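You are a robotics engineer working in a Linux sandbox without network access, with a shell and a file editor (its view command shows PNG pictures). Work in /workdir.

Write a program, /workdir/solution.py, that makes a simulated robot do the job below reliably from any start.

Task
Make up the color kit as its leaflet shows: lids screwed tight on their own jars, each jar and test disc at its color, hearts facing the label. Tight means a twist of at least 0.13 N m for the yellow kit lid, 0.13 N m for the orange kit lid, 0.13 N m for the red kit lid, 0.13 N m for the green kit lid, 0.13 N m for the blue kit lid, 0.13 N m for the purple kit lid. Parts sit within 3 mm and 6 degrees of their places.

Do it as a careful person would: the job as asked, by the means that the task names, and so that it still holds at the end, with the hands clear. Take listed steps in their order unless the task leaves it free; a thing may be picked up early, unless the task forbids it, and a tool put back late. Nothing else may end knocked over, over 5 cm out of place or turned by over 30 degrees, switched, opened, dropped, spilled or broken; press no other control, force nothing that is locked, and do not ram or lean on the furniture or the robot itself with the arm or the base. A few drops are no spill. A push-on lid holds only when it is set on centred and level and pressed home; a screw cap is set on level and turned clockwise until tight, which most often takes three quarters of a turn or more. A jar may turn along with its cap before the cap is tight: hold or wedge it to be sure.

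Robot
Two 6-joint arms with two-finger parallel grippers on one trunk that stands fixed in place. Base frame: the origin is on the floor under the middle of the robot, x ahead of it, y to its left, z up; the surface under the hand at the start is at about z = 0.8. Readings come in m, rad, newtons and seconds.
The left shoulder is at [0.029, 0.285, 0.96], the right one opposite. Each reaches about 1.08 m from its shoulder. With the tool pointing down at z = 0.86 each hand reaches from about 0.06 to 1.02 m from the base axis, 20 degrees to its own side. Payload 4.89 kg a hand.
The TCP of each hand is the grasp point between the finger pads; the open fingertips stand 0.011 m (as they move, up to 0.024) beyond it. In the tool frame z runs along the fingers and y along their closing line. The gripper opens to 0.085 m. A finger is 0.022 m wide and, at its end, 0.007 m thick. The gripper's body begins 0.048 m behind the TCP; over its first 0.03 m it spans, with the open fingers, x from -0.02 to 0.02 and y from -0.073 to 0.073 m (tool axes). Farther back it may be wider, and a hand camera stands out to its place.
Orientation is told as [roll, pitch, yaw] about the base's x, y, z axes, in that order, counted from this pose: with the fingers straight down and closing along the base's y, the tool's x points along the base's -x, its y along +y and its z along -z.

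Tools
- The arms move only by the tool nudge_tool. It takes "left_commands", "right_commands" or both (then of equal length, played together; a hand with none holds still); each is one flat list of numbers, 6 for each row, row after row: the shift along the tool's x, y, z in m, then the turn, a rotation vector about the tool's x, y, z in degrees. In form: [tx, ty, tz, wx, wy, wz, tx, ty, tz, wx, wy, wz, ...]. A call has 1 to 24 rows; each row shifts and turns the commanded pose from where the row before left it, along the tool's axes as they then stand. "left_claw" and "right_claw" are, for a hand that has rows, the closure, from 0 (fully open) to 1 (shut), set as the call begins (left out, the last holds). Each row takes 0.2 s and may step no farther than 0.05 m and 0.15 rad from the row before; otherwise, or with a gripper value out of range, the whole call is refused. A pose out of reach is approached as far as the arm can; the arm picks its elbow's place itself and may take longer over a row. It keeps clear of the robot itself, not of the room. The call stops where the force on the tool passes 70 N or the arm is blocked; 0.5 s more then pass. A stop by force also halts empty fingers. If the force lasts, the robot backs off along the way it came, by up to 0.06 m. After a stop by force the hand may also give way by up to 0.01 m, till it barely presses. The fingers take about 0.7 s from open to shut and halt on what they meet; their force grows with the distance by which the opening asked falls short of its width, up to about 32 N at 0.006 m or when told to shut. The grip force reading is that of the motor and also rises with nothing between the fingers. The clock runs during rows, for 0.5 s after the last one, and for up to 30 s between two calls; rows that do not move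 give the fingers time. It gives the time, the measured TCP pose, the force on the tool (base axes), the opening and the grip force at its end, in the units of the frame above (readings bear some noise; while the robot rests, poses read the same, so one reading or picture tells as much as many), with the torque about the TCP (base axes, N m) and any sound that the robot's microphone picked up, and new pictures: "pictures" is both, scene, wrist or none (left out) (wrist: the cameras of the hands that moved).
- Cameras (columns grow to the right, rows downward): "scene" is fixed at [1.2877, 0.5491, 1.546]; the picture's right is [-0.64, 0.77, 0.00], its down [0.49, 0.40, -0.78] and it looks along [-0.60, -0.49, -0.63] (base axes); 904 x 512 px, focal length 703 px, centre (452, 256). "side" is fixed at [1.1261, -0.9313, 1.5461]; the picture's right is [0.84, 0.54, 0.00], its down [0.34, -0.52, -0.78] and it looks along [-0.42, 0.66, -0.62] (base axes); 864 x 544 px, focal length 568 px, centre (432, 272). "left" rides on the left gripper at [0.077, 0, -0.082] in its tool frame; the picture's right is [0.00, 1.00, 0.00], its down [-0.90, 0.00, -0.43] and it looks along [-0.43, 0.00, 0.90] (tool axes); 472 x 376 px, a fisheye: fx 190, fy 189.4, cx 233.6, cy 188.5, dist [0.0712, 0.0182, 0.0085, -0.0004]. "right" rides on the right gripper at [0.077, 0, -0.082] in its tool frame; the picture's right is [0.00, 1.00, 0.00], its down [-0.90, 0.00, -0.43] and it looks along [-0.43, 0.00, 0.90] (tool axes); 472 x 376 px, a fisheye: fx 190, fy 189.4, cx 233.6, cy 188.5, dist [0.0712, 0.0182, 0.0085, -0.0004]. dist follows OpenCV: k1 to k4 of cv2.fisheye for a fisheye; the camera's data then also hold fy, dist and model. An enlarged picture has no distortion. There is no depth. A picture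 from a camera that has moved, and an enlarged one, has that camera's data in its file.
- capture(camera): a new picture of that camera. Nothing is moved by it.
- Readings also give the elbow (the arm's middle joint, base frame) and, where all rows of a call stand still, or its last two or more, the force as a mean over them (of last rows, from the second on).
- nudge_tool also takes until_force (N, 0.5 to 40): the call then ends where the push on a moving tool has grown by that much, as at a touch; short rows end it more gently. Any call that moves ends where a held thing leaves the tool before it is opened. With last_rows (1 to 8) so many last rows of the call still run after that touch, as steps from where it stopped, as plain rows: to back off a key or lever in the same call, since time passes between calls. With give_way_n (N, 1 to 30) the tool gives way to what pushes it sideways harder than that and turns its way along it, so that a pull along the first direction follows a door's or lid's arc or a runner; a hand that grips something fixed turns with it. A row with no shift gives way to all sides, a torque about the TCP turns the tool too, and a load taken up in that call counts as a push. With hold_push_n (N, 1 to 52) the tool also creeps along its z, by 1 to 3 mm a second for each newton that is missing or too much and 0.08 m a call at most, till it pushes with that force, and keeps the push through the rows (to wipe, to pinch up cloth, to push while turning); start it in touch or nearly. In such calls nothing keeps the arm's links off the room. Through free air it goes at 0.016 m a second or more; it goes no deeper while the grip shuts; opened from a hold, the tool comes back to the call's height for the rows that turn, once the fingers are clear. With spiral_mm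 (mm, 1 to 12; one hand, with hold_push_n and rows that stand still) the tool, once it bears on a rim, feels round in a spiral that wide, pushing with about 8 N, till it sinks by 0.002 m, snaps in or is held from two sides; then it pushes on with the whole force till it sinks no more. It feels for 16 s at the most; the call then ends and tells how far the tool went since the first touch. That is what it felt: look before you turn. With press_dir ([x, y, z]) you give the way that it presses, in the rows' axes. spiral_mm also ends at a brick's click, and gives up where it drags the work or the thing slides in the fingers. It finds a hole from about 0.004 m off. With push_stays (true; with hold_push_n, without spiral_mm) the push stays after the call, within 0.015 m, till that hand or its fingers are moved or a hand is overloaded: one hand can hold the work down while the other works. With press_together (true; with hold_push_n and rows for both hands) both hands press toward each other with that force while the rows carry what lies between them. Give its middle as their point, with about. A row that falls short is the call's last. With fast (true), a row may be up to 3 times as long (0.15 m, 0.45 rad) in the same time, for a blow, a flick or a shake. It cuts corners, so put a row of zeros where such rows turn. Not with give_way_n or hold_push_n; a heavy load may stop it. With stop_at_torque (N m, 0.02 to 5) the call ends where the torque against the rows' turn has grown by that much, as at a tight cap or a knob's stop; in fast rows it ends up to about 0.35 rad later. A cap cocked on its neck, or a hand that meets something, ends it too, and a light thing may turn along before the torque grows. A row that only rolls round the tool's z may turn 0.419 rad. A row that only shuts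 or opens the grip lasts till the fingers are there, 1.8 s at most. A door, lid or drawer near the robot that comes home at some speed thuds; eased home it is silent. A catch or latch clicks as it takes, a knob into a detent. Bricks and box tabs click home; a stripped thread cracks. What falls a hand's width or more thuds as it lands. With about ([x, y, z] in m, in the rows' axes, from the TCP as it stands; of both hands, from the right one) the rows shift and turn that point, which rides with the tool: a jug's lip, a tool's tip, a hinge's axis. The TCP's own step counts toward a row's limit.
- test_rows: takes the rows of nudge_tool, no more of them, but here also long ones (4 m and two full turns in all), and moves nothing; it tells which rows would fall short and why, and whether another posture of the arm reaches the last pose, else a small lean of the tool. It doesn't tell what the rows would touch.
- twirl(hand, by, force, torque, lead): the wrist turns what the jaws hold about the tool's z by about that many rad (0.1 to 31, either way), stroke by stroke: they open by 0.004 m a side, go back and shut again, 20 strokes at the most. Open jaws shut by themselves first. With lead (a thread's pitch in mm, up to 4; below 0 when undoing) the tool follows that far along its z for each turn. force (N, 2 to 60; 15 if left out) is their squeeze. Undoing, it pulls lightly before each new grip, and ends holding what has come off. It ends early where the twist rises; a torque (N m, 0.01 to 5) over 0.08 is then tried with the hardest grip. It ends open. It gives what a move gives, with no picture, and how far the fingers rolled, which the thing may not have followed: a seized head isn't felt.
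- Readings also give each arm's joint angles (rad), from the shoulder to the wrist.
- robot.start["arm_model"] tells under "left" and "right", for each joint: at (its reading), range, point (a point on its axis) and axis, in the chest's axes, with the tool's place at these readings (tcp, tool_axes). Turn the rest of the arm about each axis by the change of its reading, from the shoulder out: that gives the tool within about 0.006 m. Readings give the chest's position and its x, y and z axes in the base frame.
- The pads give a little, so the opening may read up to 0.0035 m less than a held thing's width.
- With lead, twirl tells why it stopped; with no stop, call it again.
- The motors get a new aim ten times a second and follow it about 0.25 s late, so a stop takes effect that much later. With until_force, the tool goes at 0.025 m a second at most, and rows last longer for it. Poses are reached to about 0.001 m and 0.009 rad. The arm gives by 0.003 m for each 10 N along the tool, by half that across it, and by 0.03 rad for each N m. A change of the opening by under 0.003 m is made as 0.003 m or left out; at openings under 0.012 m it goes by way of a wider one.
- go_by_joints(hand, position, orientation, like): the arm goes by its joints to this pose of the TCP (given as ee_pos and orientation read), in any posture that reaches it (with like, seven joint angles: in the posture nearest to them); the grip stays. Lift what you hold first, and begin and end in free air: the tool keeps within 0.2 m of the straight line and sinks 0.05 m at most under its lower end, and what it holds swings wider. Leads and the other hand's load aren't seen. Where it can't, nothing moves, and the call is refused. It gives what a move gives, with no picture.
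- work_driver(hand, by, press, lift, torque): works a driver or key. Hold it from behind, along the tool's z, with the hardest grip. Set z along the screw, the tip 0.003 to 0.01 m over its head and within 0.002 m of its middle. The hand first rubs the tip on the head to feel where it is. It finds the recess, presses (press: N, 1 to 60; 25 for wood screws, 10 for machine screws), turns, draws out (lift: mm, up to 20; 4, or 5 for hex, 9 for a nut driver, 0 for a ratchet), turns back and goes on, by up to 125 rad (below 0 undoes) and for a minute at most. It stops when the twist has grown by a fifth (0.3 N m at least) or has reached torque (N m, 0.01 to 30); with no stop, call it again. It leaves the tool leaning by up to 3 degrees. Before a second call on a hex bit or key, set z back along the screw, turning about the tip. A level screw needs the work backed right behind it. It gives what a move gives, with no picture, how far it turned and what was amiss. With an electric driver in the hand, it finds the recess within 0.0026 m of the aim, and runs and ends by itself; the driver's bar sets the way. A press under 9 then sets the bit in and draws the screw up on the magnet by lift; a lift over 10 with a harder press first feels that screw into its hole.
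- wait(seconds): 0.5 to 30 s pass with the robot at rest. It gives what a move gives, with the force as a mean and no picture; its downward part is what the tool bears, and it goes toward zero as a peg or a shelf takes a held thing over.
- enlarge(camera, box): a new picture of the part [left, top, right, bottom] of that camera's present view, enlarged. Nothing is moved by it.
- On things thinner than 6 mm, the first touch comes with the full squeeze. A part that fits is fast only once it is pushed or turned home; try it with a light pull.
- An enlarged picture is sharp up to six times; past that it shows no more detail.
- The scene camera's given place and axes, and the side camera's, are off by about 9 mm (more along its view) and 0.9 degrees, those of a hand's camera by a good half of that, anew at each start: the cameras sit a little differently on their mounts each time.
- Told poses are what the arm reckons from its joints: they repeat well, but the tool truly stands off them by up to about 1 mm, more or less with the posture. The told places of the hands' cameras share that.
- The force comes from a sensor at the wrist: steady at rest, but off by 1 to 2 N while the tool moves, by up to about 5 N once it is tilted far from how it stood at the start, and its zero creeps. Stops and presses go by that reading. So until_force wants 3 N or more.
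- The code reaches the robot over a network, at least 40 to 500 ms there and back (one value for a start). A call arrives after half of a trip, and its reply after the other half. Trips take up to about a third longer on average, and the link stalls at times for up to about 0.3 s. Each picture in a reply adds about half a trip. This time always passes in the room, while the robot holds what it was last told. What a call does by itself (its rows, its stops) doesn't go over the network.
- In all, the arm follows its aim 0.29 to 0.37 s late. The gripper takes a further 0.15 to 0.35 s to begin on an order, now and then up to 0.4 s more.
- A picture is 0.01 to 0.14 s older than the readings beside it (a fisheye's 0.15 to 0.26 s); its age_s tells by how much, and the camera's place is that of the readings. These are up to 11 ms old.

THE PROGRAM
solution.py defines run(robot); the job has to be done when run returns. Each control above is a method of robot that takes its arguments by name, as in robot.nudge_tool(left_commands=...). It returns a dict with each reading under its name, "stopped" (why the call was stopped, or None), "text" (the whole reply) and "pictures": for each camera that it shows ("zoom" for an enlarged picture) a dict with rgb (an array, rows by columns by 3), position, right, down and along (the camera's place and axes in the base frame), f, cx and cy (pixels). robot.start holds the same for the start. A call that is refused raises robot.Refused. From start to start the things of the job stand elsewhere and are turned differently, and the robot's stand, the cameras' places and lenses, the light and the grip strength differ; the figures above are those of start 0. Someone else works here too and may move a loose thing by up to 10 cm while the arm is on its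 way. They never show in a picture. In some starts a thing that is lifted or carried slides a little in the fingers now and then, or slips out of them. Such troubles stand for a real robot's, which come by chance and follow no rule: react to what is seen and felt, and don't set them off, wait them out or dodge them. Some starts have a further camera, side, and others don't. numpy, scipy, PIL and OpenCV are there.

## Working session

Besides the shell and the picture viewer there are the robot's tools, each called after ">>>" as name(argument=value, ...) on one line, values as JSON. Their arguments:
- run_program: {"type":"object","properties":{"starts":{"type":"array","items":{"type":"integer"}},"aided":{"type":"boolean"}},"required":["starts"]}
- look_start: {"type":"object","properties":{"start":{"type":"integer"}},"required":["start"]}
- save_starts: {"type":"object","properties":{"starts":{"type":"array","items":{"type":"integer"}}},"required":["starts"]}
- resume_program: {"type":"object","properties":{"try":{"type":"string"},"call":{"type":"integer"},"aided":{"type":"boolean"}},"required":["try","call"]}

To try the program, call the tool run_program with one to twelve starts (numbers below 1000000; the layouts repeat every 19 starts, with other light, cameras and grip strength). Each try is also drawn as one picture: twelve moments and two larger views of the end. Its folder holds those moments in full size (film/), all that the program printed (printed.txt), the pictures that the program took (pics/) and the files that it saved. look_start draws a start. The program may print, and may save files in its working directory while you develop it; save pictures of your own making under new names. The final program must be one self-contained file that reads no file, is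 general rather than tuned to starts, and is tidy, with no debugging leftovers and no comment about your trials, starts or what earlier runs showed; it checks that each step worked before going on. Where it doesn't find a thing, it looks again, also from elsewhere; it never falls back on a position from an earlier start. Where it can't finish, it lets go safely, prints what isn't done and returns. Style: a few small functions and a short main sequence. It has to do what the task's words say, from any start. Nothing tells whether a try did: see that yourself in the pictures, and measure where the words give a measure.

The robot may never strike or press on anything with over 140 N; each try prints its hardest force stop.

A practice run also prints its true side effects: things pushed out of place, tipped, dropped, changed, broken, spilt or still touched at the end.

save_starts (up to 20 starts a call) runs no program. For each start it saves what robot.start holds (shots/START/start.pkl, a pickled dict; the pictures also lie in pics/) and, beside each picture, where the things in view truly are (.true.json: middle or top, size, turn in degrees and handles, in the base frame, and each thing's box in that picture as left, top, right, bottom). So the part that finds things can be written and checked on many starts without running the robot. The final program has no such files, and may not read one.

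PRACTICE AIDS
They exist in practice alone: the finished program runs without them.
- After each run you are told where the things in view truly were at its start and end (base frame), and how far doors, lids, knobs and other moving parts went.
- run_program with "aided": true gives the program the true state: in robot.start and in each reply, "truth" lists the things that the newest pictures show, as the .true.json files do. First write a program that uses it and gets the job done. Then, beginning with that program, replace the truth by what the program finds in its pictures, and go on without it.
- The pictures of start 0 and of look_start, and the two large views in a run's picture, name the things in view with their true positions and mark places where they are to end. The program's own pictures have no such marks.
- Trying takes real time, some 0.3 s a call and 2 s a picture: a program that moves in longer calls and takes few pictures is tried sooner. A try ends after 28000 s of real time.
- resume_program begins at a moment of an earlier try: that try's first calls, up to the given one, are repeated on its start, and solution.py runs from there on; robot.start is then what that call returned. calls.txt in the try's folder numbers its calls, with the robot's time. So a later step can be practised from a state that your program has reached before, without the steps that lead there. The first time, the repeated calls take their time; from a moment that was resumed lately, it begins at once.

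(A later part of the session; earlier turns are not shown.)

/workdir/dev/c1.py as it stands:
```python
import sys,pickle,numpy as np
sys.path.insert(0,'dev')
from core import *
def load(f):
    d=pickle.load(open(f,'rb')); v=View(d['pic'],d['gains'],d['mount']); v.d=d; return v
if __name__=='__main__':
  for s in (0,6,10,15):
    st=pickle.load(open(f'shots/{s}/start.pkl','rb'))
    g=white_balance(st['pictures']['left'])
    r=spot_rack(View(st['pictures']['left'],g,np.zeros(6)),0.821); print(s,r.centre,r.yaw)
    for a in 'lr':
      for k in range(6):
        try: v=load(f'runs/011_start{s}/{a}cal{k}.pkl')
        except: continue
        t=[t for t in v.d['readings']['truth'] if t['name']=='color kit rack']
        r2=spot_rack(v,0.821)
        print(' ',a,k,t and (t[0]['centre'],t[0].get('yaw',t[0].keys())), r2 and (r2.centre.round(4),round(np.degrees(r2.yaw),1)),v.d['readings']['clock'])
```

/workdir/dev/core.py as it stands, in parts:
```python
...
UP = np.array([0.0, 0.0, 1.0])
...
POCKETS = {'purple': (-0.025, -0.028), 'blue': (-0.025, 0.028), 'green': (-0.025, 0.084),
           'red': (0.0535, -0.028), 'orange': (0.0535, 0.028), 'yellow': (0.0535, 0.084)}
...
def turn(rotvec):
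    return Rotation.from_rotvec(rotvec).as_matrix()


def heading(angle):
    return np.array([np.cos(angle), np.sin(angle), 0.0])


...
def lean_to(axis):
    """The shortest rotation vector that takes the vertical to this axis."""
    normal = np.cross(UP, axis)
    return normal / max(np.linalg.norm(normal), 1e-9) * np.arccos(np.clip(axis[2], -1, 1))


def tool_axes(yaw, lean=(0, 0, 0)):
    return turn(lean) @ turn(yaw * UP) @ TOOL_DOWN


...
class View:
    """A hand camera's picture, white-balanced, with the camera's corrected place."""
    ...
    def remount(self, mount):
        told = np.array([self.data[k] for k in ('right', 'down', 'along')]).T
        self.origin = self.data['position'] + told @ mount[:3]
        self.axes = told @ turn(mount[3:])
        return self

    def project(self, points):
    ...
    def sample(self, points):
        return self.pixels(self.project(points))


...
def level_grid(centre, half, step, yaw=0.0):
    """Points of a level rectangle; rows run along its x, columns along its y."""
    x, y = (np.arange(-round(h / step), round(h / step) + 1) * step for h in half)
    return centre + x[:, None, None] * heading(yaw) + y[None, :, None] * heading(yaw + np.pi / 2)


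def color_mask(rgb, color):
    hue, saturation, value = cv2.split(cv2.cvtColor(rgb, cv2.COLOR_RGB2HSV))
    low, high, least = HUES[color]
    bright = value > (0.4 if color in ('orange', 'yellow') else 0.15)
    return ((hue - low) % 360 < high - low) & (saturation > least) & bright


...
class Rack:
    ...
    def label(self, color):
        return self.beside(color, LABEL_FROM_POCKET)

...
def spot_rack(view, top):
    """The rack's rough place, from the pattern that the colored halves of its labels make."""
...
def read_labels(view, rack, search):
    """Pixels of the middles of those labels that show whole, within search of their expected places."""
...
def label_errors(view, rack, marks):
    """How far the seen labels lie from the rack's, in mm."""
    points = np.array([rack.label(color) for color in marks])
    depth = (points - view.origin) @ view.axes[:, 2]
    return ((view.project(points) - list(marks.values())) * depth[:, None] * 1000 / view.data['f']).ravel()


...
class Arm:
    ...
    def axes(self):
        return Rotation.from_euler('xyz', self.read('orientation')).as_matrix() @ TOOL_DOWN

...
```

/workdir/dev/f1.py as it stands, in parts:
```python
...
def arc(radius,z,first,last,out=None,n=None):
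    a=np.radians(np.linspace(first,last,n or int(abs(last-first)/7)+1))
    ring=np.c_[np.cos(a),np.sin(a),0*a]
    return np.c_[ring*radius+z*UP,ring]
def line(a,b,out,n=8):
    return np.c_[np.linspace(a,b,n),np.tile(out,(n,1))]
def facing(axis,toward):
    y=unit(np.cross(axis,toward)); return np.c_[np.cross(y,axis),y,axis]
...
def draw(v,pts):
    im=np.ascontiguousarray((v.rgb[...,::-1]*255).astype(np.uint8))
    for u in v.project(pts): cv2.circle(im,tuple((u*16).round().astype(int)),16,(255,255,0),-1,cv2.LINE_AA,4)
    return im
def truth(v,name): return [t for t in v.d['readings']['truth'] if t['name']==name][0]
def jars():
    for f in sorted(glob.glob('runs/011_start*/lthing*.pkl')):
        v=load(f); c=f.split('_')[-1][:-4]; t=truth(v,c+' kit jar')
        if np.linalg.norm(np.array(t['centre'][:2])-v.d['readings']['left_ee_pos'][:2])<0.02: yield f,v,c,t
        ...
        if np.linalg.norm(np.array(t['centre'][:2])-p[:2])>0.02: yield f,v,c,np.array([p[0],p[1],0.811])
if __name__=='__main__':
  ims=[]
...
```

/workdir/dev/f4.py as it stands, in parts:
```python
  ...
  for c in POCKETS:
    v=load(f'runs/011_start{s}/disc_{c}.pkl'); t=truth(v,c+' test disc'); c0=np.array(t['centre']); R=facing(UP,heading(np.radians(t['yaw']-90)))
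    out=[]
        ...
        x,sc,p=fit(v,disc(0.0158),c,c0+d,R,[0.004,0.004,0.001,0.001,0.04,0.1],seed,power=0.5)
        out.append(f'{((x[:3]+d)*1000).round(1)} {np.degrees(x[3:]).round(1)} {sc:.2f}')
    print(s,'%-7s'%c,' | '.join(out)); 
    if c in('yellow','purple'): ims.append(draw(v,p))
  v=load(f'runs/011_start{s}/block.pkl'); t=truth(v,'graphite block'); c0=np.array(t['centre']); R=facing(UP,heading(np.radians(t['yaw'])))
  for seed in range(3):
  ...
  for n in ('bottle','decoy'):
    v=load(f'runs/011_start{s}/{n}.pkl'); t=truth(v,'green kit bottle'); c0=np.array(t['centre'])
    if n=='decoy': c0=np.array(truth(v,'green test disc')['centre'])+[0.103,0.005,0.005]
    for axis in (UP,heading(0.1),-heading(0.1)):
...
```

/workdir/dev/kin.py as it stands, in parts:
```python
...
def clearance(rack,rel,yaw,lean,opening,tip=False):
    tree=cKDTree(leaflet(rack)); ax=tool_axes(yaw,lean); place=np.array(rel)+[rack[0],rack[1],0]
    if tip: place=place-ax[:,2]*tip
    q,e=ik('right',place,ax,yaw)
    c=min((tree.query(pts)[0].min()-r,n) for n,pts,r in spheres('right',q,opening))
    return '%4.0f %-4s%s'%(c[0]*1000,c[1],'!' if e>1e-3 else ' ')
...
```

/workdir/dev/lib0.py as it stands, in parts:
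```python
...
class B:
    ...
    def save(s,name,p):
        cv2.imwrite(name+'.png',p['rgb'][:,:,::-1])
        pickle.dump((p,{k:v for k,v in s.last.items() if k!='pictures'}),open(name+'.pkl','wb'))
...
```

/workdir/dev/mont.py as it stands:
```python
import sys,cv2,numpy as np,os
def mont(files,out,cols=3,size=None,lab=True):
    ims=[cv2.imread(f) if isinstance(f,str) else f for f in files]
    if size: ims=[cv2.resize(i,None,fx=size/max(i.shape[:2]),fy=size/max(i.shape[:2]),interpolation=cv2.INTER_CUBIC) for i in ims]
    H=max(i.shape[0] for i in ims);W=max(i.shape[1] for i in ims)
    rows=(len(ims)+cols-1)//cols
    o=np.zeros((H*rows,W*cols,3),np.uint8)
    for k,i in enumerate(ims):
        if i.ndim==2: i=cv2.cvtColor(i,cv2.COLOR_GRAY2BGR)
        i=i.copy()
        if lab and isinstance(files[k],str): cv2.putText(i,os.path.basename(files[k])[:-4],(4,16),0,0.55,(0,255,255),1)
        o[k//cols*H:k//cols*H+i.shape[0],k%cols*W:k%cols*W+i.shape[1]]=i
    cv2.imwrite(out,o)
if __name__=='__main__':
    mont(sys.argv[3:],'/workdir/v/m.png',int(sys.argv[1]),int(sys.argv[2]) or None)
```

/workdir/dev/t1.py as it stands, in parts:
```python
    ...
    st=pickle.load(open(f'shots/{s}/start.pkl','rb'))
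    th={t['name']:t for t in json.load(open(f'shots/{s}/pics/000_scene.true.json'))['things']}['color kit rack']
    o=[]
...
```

View /workdir/v/m.png

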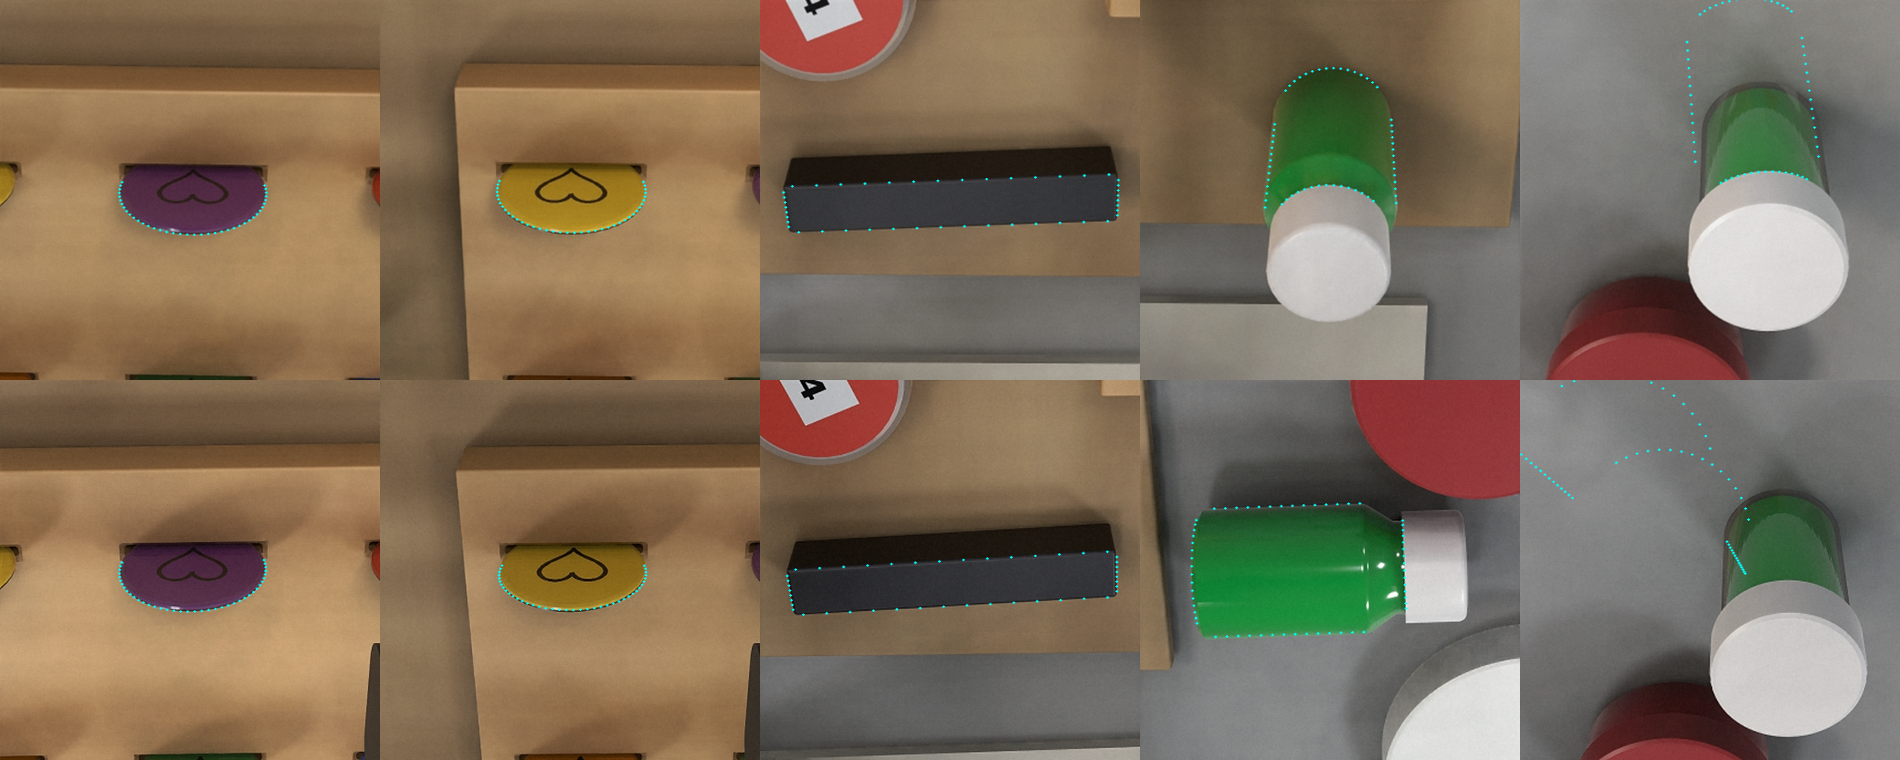

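```bash
cd /workdir; cat > dev/k2.py <<'E'
from kin import *
d=np.radians
racks=[(0.527,-0.05),(0.677,0.1),(0.683,0.0),(0.5,0.054)]
def worst(rel,yaw,lean,op,back=(0,0.015,0.03,0.06,0.1)):
    ax=tool_axes(yaw,lean)
    return min((int(c.split()[0]),c.split()[1]) for r in racks for b in back for c in [clearance(r,np.array(rel)-b*ax[:,2],yaw,lean,op,tip=0.022)])
for off in (0,0.015):
  for ly in (6,10,14):
    print('block off',off,'y',ly,[(lx,worst((-0.04+off,-0.352,0.808),0,np.array([-d(ly),d(lx),0]),0.026)) for lx in (0,8,15)])
for a,h in ((25,135),(30,135),(30,150),(35,135)):
    l=lean_to(UP*np.cos(d(a))+heading(d(h))*np.sin(d(a)))
    print('bottle',a,h,[worst((x,-0.358,0.826),d(h-180),l,0.045,(0,0.04,0.1)) for x in (0.03,0.06,0.105)])
for a,ly in ((30,0),(40,0),(45,0),(35,10)):
    print('lying',a,ly,[worst((0.14,-0.346,0.806),d(y),np.array([-d(ly),-d(a),0]),0.045,(0,0.04,0.1)) for y in (0,180)])
for l in ((0,0),(0,-10),(-10,0),(-10,-10)):
    print('disc',l,[worst((0.071,-0.283,0.83),d(y),np.array([d(l[0]),d(l[1]),0]),0.014,(0,0.04)) for y in (-90,90)])
E
python3 dev/k2.py
```

```text
block off 0 y 6 [(0, (1, 'fing')), (8, (3, 'fing')), (15, (6, 'fing'))]
block off 0 y 10 [(0, (8, 'fing')), (8, (10, 'fing')), (15, (15, 'fing'))]
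block off 0 y 14 [(0, (15, 'fing')), (8, (16, 'fing')), (15, (22, 'fing'))]
block off 0.015 y 6 [(0, (2, 'fing')), (8, (4, 'fing')), (15, (10, 'fing'))]
block off 0.015 y 10 [(0, (10, 'fing')), (8, (14, 'fing')), (15, (22, 'fing'))]
block off 0.015 y 14 [(0, (16, 'fing')), (8, (22, 'fing')), (15, (30, 'fing'))]
bottle 25 135 [(25, 'fing'), (34, 'fing'), (20, 'w1')]
bottle 30 135 [(30, 'fing'), (40, 'fing'), (21, 'w1')]
bottle 30 150 [(14, 'fing'), (20, 'fing'), (33, 'fing')]
bottle 35 135 [(34, 'fing'), (43, 'fing'), (19, 'w1')]
lying 30 0 [(14, 'w2'), (14, 'w2')]
lying 40 0 [(16, 'w2'), (16, 'w2')]
lying 45 0 [(16, 'fing'), (16, 'fing')]
lying 35 10 [(7, 'w1'), (7, 'w1')]
disc (0, 0) [(13, 'w1'), (13, 'w1')]
disc (0, -10) [(40, 'w1'), (30, 'cam')]
disc (-10, 0) [(4, 'w1'), (4, 'w1')]
disc (-10, -10) [(31, 'w1'), (31, 'w1')]
```

```bash
cd /workdir; cat > dev/f5.py <<'E'
from f1 import *
np.set_printoptions(suppress=True)
def mask(rgb,color):
    if color=='dark': return rgb.max(-1)<0.35
    if color=='white': return (rgb.min(-1)>0.4)&(rgb.min(-1)>0.8*rgb.max(-1))
    return color_mask(rgb,color)
def fit(view,parts,centre,axes,spread,seed=0,n=300,g=(0.0025,0.0004,0.0003)):
    imgs={c:cv2.GaussianBlur(np.dstack([view.rgb,mask(view.rgb,c).astype(np.float32)]),(0,0),0.8) for c in parts}
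    ppm=view.data['f']/((centre-view.origin)@view.axes[:,2])
    def pts(x,o,gap):
        return view.project((centre+x[:,:3])[:,None]+(o[:,:3]+gap*o[:,3:])@(axes@turn(x[:,3:6])).transpose(0,2,1))
    def f(x,gap,fine):
        out=[]
        for c,o in parts.items():
            uv=pts(x,o,0); nn=pts(x,o,1e-4)-uv; nn*=gap*ppm/np.linalg.norm(nn,axis=-1,keepdims=True)
            i,o=(cv2.remap(imgs[c],(uv+s*nn).astype(np.float32),None,cv2.INTER_LINEAR) for s in(-1,1))
            ref=i[...,:3].mean(1,keepdims=True)
            a,b=np.linalg.norm(i[...,:3]-ref,axis=-1),np.linalg.norm(o[...,:3]-ref,axis=-1)
            out.append(np.linalg.norm(i[...,:3]-o[...,:3],axis=-1)**0.5 if fine else (b-a)/(b+a+0.08)*i[...,3])
        return np.hstack(out).mean(1)
    rng=np.random.default_rng(seed); mean=np.zeros(6); cov=np.diag(np.square(spread))
    for k,gap in enumerate(np.r_[np.geomspace(g[0],g[1],28),[g[2]]*14]):
        x=rng.multivariate_normal(mean,cov,n)
        best=x[np.argsort(-f(x,gap,k>=28))[:n//8]]; d=best-mean
        cov=0.5*cov+0.5*d.T@d/len(d); mean=best.mean(0)
        if k==27: cov*=9
    return mean,f(mean[None],0.0006,False)[0],np.concatenate([centre+mean[:3]+o[:,:3]@(axes@turn(mean[3:])).T for o in parts.values()])
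def disc(r,first=-10):
    a=arc(r,0,first,180-first,n=40); o=a[:,[2,0,1,5,3,4]]; o[:,0]=0.001; return o
def sides(r,z0,z1,n): return np.concatenate([line((0,s*r,z0),(0,s*r,z1),(0,s,0),n) for s in(-1,1)])
def band(r,z,a0,a1,out):
    a=arc(r,z,a0,a1); a[:,3:]=(0,0,out); return a
def block(w,l): return np.concatenate([line((s*w,-0.033,0.006),(s*w,0.033,0.006),(s,0,0),14) for s in(-1,1)]+[line((-0.0045,s*l,0.006),(0.0045,s*l,0.006),(0,s,0),8) for s in(-1,1)])
BOT={'green':np.r_[sides(0.0138,-0.025,0.006,12),band(0.0125,-0.0283,-55,55,-1),band(0.0119,0.0155,-50,50,1)],'white':np.r_[sides(0.012,0.017,0.026,6),band(0.0112,0.0283,120,240,1)]}
BOTL={'green':BOT['green'],'white':BOT['white'][:12]}
JAR=np.r_[arc(0.0158,0.0022,112,248),arc(0.0163,0.014,-60,60)]
ims=[]
def rep(x,d,sc): return f'{((x[:3]+d)*1000).round(1)} {np.degrees(x[3:]).round(1)} {sc:.2f}'
if __name__=='__main__':
 Z=[];T=[];S=[]
 for f,v,c,t in jars():
    c0=np.array(t['centre']); d=np.random.default_rng(1).normal(0,0.003,3)*[1,1,0.3]
    x,s,p=fit(v,{c:JAR},c0+d,facing(UP,v.origin-c0),[0.004,0.004,0.001,0.15,0.15,0.01]); Z.append((x[2]+d[2])*1000);T.append(np.degrees(x[4])+t['tilt']);S.append(s)
 print(np.round(Z,1),np.round(T,1),np.round(S,2),sep='\n')
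 for s in (6,10):
  for c in POCKETS:
    v=load(f'runs/011_start{s}/disc_{c}.pkl'); t=truth(v,c+' test disc'); c0=np.array(t['centre']); R=facing(UP,heading(np.radians(t['yaw']-90)))
    out=[]
    for seed in range(3):
        d=np.random.default_rng(seed).normal(0,0.003,3)*[1,1,.3]
        x,sc,p=fit(v,{c:disc(0.016)},c0+d,R,[0.004,0.004,0.001,0.001,0.04,0.1],seed); out.append(rep(x,d,sc))
    print(s,'%-7s'%c,' | '.join(out)); 
  v=load(f'runs/011_start{s}/block.pkl'); t=truth(v,'graphite block'); c0=np.array(t['centre']); R=facing(UP,heading(np.radians(t['yaw'])))
  for w,l in ((0.006,0.035),(0.0058,0.0347)):
    x,sc,p=fit(v,{'dark':block(w,l)},c0+d,R,[0.004,0.004,0.001,0.02,0.02,0.1],seed); print('block',w,l,rep(x,d,sc))
  for n in ('bottle','decoy'):
    v=load(f'runs/011_start{s}/{n}.pkl'); t=truth(v,'green kit bottle'); c0=np.array(t['centre'])
    if n=='decoy': c0=np.array(truth(v,'green test disc')['centre'])+[0.103,0.005,0.005]
    for axis in (UP,heading(0.1),-heading(0.1))[:1 if s==6 or n=='decoy' else 3]:
      for seed in range(2):
        d=np.random.default_rng(seed).normal(0,0.003,3)*[1,1,.3]
        x,sc,p=fit(v,BOT,c0+d,facing(axis,v.origin-c0),[0.005,0.005,0.002,0.15,0.15,0.01],seed); print(n,axis.round(),rep(x,d,sc))
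      ims.append(draw(v,p))
 mont(ims,'v/m.png',6,320)
E
python3 dev/f5.py
```

```text
[-0.7  0.7 -0.   0.1 -0.9  0.6 -0.3  0.2  0.3  0.2 -0.3 -0.3  0.5  1.1
 -1.2 -0.5 -1.3  0.6]
[ 1.2  0.1  0.4  0.4  0.6 -0.   0.2 -0.4  0.2  0.1  0.   1.   0.1 -0.2
  0.9  0.2  1.1 -0.2]
[0.51 0.62 0.56 0.52 0.61 0.57 0.42 0.59 0.52 0.5  0.59 0.57 0.42 0.57
 0.44 0.6  0.63 0.63]
6 purple  [ 0.6  1.1 -1.1] [ 0.2 -3.8  0.1] 0.35 | [ 0.8  1.1 -1.4] [-0.2 -3.7 -0.1] 0.35 | [ 0.8  1.1 -1.4] [-0.4 -3.8 -0. ] 0.35
6 blue    [ 0.9  0.5 -1.5] [ 0.  -3.5 -0.3] 0.48 | [ 0.9  0.5 -1.4] [-0.3 -3.4 -0.3] 0.48 | [ 1.   0.5 -1.5] [-0.7 -3.3 -0.5] 0.48
6 green   [ 1.3  1.1 -1.6] [-0.1 -3.6  0. ] 0.38 | [ 1.3  1.1 -1.6] [ 0.  -3.6  0. ] 0.38 | [ 1.3  1.1 -1.6] [ 0.7 -3.5  0. ] 0.38
6 red     [ 1.2  0.6 -1.5] [ 0.8 -3.6 -0. ] 0.54 | [ 1.2  0.6 -1.5] [ 0.3 -3.6  0. ] 0.54 | [ 1.2  0.6 -1.5] [-0.9 -4.  -0.1] 0.55
6 orange  [ 1.2  0.9 -1.4] [ 0.6 -3.   0. ] 0.41 | [ 1.3  0.9 -1.6] [ 0.7 -3.   0. ] 0.41 | [ 1.4  0.9 -1.6] [ 0.8 -2.9  0. ] 0.41
6 yellow  [ 1.5  0.8 -2.1] [-0.6 -2.9 -0.1] 0.38 | [ 1.6  0.7 -2.2] [-0.2 -3.  -0.3] 0.38 | [ 1.5  0.8 -2.1] [ 0.5 -2.9  0.1] 0.39
block 0.006 0.035 [-0.1  0.7 -1.6] [-0.3  2.6 -0.1] 0.64
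block 0.0058 0.0347 [-0.1  1.6  0.1] [-0.1  0.6  0.1] 0.64
bottle [0. 0. 1.] [-0.7  2.5  1.1] [-0.2 -1.4  4.6] 0.35
bottle [0. 0. 1.] [-0.6  1.1  0.9] [-0.3  1.6  3.8] 0.38
decoy [0. 0. 1.] [-15.7  28.8 -11.7] [ 4.8 27.1 -1.8] 0.06
decoy [0. 0. 1.] [-18.5   6.1 -19.1] [ 4.9 23.1 -3. ] 0.08
10 purple  [ 1.7 -0.3 -1. ] [ 0.7 -4.3 -0.3] 0.39 | [ 1.9 -0.3 -1.2] [ 0.2 -4.1 -0.3] 0.39 | [ 1.8 -0.3 -1.2] [ 0.2 -4.2 -0.2] 0.39
10 blue    [ 2.2 -1.  -1.1] [-0.1 -3.8 -0.4] 0.46 | [ 2.2 -1.  -1.1] [-0.1 -3.8 -0.4] 0.45 | [ 2.2 -1.  -1.1] [-0.4 -3.7 -0.4] 0.45
10 green   [ 1.9 -0.9 -1.4] [ 0.2 -4.3 -0.3] 0.39 | [ 1.9 -0.9 -1.4] [ 0.3 -4.3 -0.4] 0.39 | [ 1.9 -0.9 -1.3] [-0.6 -3.8 -0.6] 0.39
10 red     [ 2.5 -0.7 -1.4] [-0.5 -3.9 -0.4] 0.56 | [ 2.5 -0.7 -1.4] [-0.2 -3.9 -0.5] 0.56 | [ 2.6 -0.8 -1.4] [-0.2 -3.8 -0.5] 0.57
10 orange  [ 1.4 -0.8 -1.6] [-0.2 -3.2 -0.2] 0.47 | [ 1.6 -0.8 -1.8] [-0.9 -3.1 -0.3] 0.47 | [ 1.4 -0.8 -1.7] [-0.3 -3.2 -0.3] 0.47
10 yellow  [ 1.3 -0.5 -1.6] [ 0.3 -3.7 -0.1] 0.32 | [ 1.4 -0.5 -1.7] [-0.1 -3.7 -0. ] 0.31 | [ 1.5 -0.5 -1.7] [ 0.1 -3.4  0.2] 0.31
block 0.006 0.035 [ 1.2 -0.1 -1.3] [-0.7  3.3 -0.7] 0.53
block 0.0058 0.0347 [1.2 0.8 0.3] [-0.9  1.3 -0.9] 0.53
bottle [0. 0. 1.] [ -6.  -13.3   2.2] [-1.9 -6.5 -1.3] 0.14
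bottle [0. 0. 1.] [ -1.4 -13.1   2.4] [-13.1  -9.    0.6] 0.13
bottle [1. 0. 0.] [1.2 0.7 1.2] [-3.1  1.7  3.6] 0.27
bottle [1. 0. 0.] [1.2 0.7 1.2] [-3.1  1.7  3.7] 0.27
bottle [-1. -0. -0.] [-13.1  -0.4  -0. ] [-2.6  7.8  5. ] 0.22
bottle [-1. -0. -0.] [-13.1  -0.3   0. ] [-2.6  7.7  5.3] 0.22
decoy [0. 0. 1.] [ 3.6  5.7 -1.9] [-3.4 30.9  2.5] 0.07
decoy [0. 0. 1.] [  3.3  -5.  -17.2] [-4.8 29.4 -5.3] 0.05
```

```bash
cd /workdir; cat > dev/c4.py <<'E'
from c1 import *
from mont import mont
import json
ims=[]
for s in (0,6,8,9,11,12,15,16,17):
    st=pickle.load(open(f'shots/{s}/start.pkl','rb'))
    t=json.load(open(f'shots/{s}/pics/000_scene.true.json')); t=t.get('things',t) if isinstance(t,dict) else t
    r=np.array([x for x in t if x['name']=='color kit rack'][0]['centre'])*[1,1,0]
    for cam in ('right','scene','side'):
        if cam not in st['pictures']: continue
        v=View(st['pictures'][cam],np.ones(3),np.zeros(6))
        im=np.ascontiguousarray(st['pictures'][cam]['rgb'][:,:,::-1]); uv=v.project(np.array([[0.047,-0.40,1.075],[0.02,-0.399,1.066],[-0.107,-0.412,0.8]])+r)
        if not(0<uv[0,0]<im.shape[1] and 0<uv[0,1]<im.shape[0]): continue
        pad=cv2.copyMakeBorder(im,60,60,60,60,0); u,w=uv[0].round().astype(int)
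        c=cv2.resize(pad[w:w+120,u:u+120],None,fx=2.5,fy=2.5,interpolation=cv2.INTER_CUBIC)
        for k,col in ((0,(0,0,255)),(1,(255,0,0))): cv2.circle(c,tuple(((uv[k]-[u-60,w-60]+.5)*2.5).astype(int)),3,col,-1)
        cv2.putText(c,f'{s} {cam} {(v.origin-r).round(2)}',(2,14),0,0.45,(0,255,255),1); ims.append(c)
mont(ims,'v/m.png',6)
E
python3 dev/c4.py
```

```text
(no output)
```

View /workdir/v/m.png

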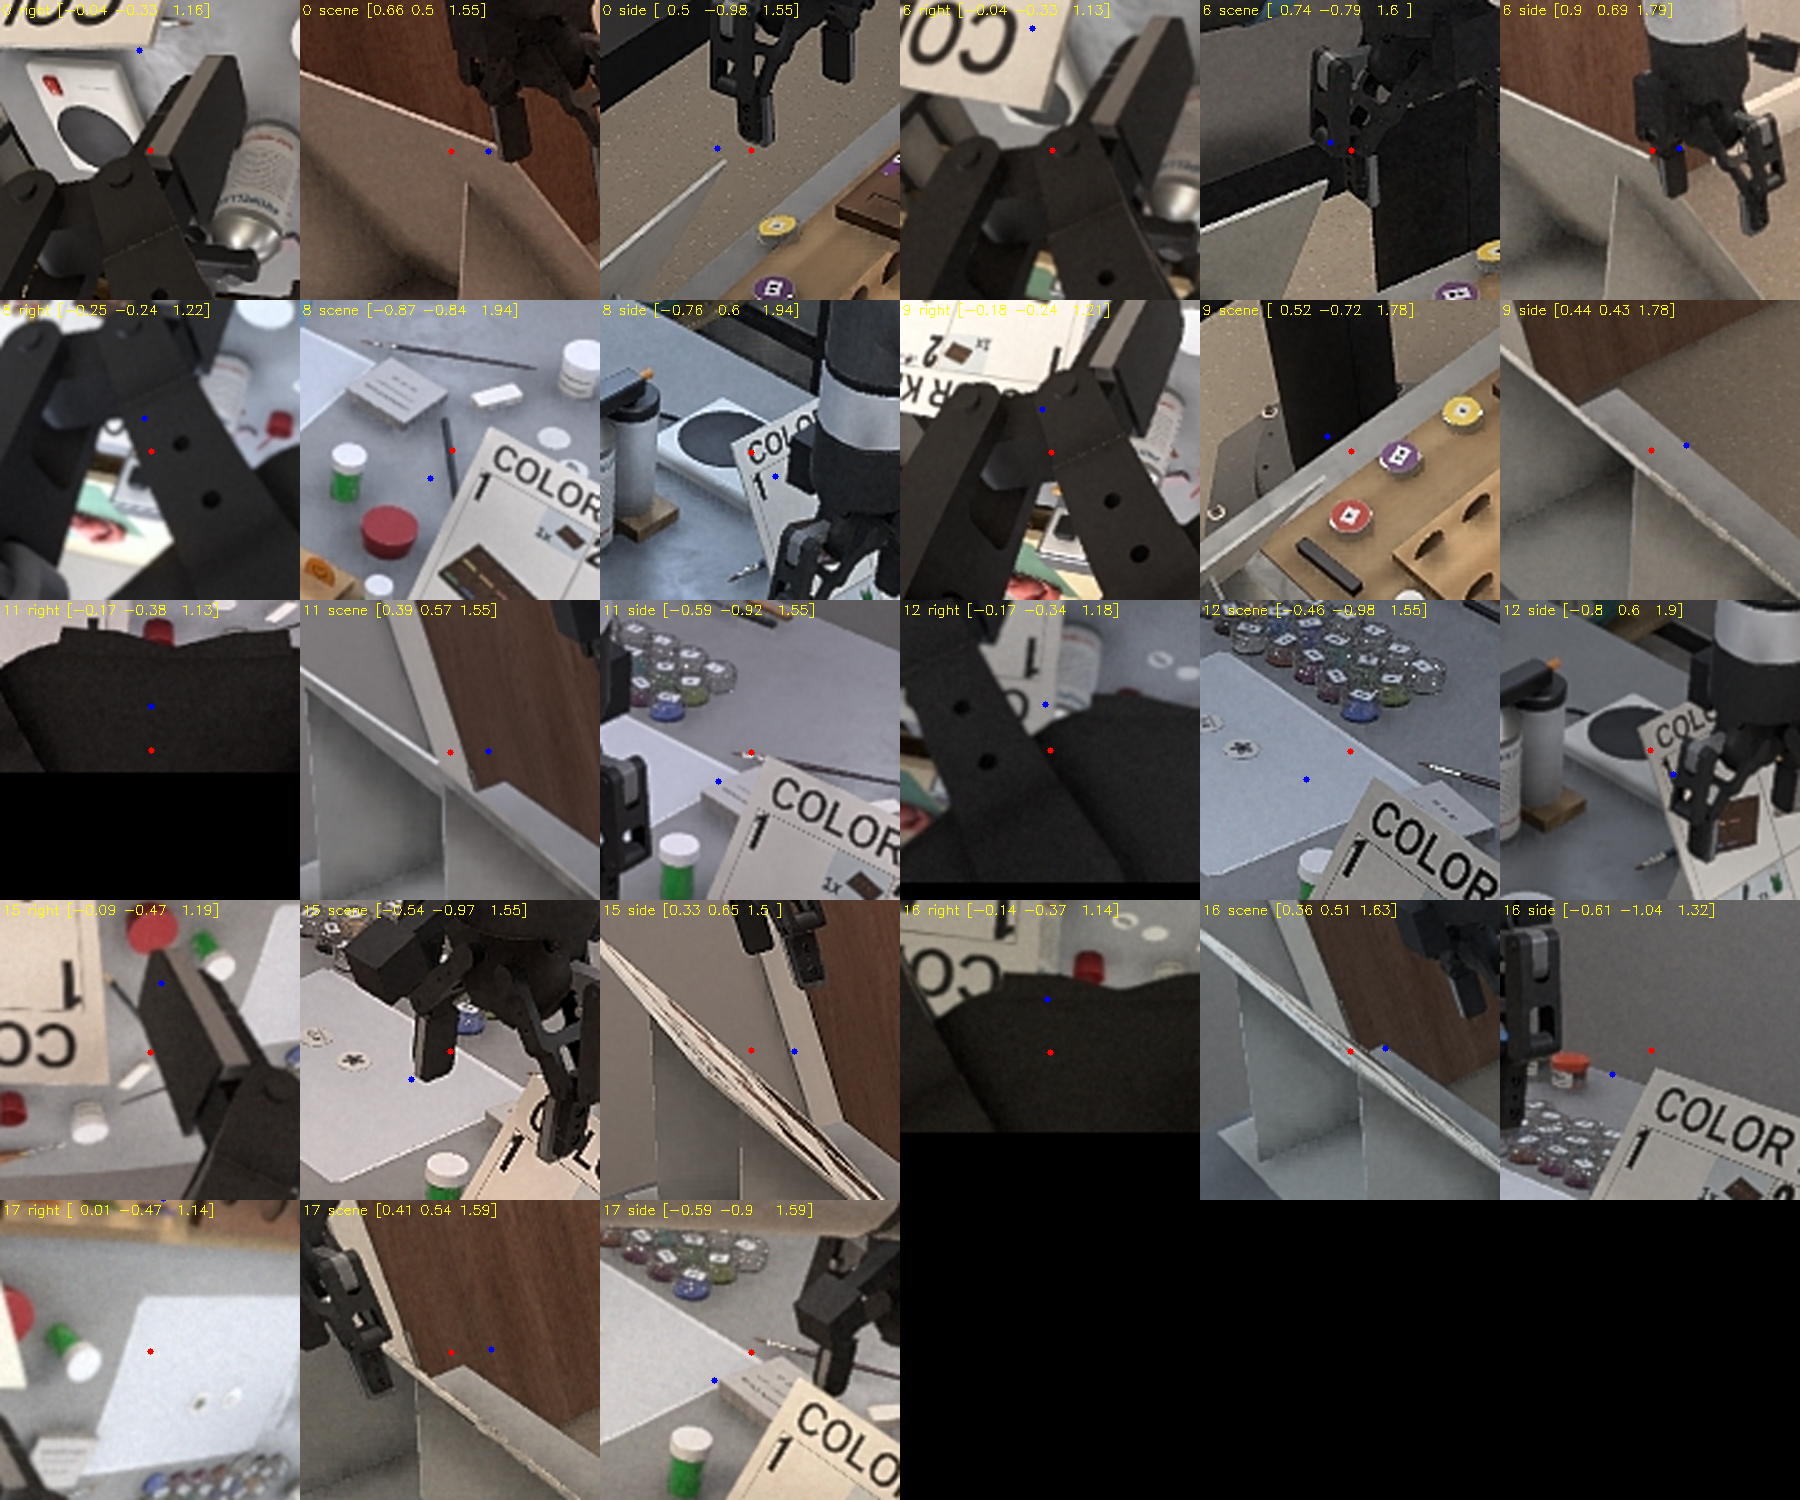

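```bash
cd /workdir; cat > dev/c5.py <<'E'
from c1 import *
import json
obs=[(0,'right',160,45),(6,'right',140,110),(15,'right',110,182),(17,'right',27,188),(0,'side',127,160),(6,'scene',128,180),(8,'scene',190,127),(8,'side',130,140),(11,'side',168,157),(12,'scene',174,177),(12,'side',138,112),(16,'side',148,168),(17,'side',200,178)]
O=[]
for s,cam,a,b in obs:
    st=pickle.load(open(f'shots/{s}/start.pkl','rb'))
    t=json.load(open(f'shots/{s}/pics/000_scene.true.json')); t=t.get('things',t) if isinstance(t,dict) else t
    r=np.array([x for x in t if x['name']=='color kit rack'][0]['centre'])*[1,1,0]
    v=View(st['pictures'][cam],np.ones(3),np.zeros(6)); u=v.project(np.array([0.047,-0.40,1.075])+r).round()
    O.append((v,r,np.array([a,b])/2.5-.5+u-60,cam))
f=lambda p:np.concatenate([(v.project(p+r)-uv)*np.linalg.norm(p+r-v.origin)/v.data['f']/(0.004 if c=='right' else 0.015) for v,r,uv,c in O])
s=least_squares(f,[0.047,-0.4,1.075]); print(s.x,s.fun.round(1))
E
python3 dev/c5.py
```

```text
[ 0.05192259 -0.41271457  1.063118  ] [-2.1  7.2 -0.1  0.6 -0.  -4.4  1.7 -2.4  0.8  0.8  0.4 -0.  -1.1  2.
  1.5  0.9  0.2  0.7 -0.2  0.1  1.   2.4  0.9  0.3 -1.2 -0. ]
```

```bash
cd /workdir; cat > dev/c6.py <<'E'
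from c1 import *
np.set_printoptions(suppress=True,linewidth=200)
acc=[];res={c:[] for c in POCKETS}
for s,a,ks in ((0,'l',range(4)),(0,'r',range(6)),(6,'l',range(6)),(6,'r',range(6)),(10,'l',range(6)),(10,'r',range(6)),(15,'l',range(6))):
    views=[load(f'runs/011_start{s}/{a}cal{k}.pkl').remount(np.zeros(6)) for k in ks]
    S=[(v,read_labels(v,spot_rack(v,0.821),0.004)) for v in views]
    r=spot_rack(views[0],0.821)
    def errors(x,S=S):
        g=Rack((x[0],x[1],0.821),x[2]); return np.concatenate([label_errors(v.remount(x[3:]),g,m) for v,m in S]+[x[3:6]/0.05,x[6:]/0.1])
    f=least_squares(errors,np.r_[r.centre[:2],r.yaw,np.zeros(6)],x_scale=0.01); x=f.x; errors(x); g=Rack((x[0],x[1],0.821),x[2])
    f4=least_squares(lambda x:errors(x,S[:4]),x,x_scale=0.01); errors(x)
    t=[t for t in views[0].d['readings']['truth'] if 'rack' in t['name']][0]
    print(s,a,[len(m) for v,m in S],(x[:2]-t['centre'][:2]).round(4),np.degrees(x[2]).round(2),t['yaw'],(x[3:6]*1000).round(1),np.degrees(x[6:]).round(2),np.sqrt(np.mean(f.fun**2)).round(3),'4views',((f4.x-x)*1000).round(1))
    for v,m in S:
        for c,uv in m.items():
            d=least_squares(lambda d:v.project(g.label(c)+turn(g.yaw*UP)@[d[0],d[1],0])-uv,[0,0],x_scale=1e-3).x; res[c].append(d)
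        im=v.sample(level_grid(g.centre,(0.09,0.12),0.0001,g.yaw)); acc.append(cv2.resize(im,None,fx=1,fy=1).astype(np.float16))
for c in res: print(c,(np.mean(res[c],0)*1000).round(2),(np.std(res[c],0)*1000).round(2))
num=0;den=0
for im in acc:
    ok=(im.sum(-1,keepdims=True)>0); num=num+im.astype(np.float32)*ok; den=den+ok
avg=num/np.maximum(den,1); np.save('v/avg.npy',avg); cv2.imwrite('v/m.png',cv2.resize(np.clip(avg[::-1,::-1,::-1]*400,0,255).astype(np.uint8),None,fx=0.7,fy=0.7,interpolation=cv2.INTER_AREA))
E
python3 dev/c6.py
```

```text
0 l [5, 5, 5, 6] [ 0.0007 -0.0001] 0.4 -90.0 [-0.4  2.1 -7.5] [0.01 0.62 0.35] 0.137 4views [ 0.  0.  0. -0.  0.  0.  0.  0. -0.]
0 r [3, 4, 3, 2, 3, 4] [ 0.     -0.0001] 0.5 -90.0 [ 2.1  2.4 -2.4] [-0.72 -0.37 -0.34] 0.107 4views [-0.   0.  -0.7  0.1  0.2  0.   0.6 -0.4  0.7]
6 l [6, 5, 6, 6, 6, 6] [-0.0001  0.0012] 0.12 -90.0 [ 1.  -0.4 -4.6] [-0.25  0.53  0.59] 0.155 4views [ 0.2  0.2  6.1 -0.2 -0.   0.1 -0.   2.4 -4.7]
6 r [4, 4, 4, 4, 5, 4] [-0.0002  0.0012] 0.52 -90.0 [ 1.1 -2.7  0.8] [ 0.22 -0.38 -0.94] 0.177 4views [-0.2 -0.2 -9.3 -0.1 -0.  -0.1 -0.4 -2.1  9. ]
10 l [5, 5, 4, 4, 5, 5] [ 0.0007 -0.    ] 0.52 -89.0 [0.2 1.4 4. ] [-0.01  0.21  0.27] 0.161 4views [ 0.1  0.1  2.6 -0.  -0.1 -0.  -0.1  0.6 -1.7]
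10 r [4, 4, 4, 4, 4, 4] [ 0.0006 -0.001 ] 0.78 -89.0 [ 7.3 -1.2 -2.9] [0.48 0.14 0.18] 0.148 4views [ 0.1  0.1  2.2  0.   0.   0.1  0.4  0.7 -1.5]Traceback (most recent call last):
  File "/workdir/dev/c6.py", line 10, in <module>
    f=least_squares(errors,np.r_[r.centre[:2],r.yaw,np.zeros(6)],x_scale=0.01); x=f.x; errors(x); g=Rack((x[0],x[1],0.821),x[2])
    return func(*args, **kwargs)
    vector_fun = VectorFunction(
        fun_wrapped,
    ...<6 lines>...
        workers=workers
    )
    self._update_fun()
    ~~~~~~~~~~~~~~~~^^
    self.f = self.fun_wrapped(xp_copy(self.x))
             ~~~~~~~~~~~~~~~~^^^^^^^^^^^^^^^^^
    return np.atleast_1d(self.fun(x))
                         ~~~~~~~~^^^
    return self.f(x, *self.args, **self.kwargs)
           ~~~~~~^^^^^^^^^^^^^^^^^^^^^^^^^^^^^^
  File "/workdir/dev/c6.py", line 9, in errors
    g=Rack((x[0],x[1],0.821),x[2]); return np.concatenate([label_errors(v.remount(x[3:]),g,m) for v,m in S]+[x[3:6]/0.05,x[6:]/0.1])
                                                           ~~~~~~~~~~~~^^^^^^^^^^^^^^^^^^^^^^
  File "/workdir/dev/core.py", line 199, in label_errors
    depth = (points - view.origin) @ view.axes[:, 2]
             ~~~~~~~^~~~~~~~~~~~~
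ValueError: operands could not be broadcast together with shapes (0,) (3,) 
```

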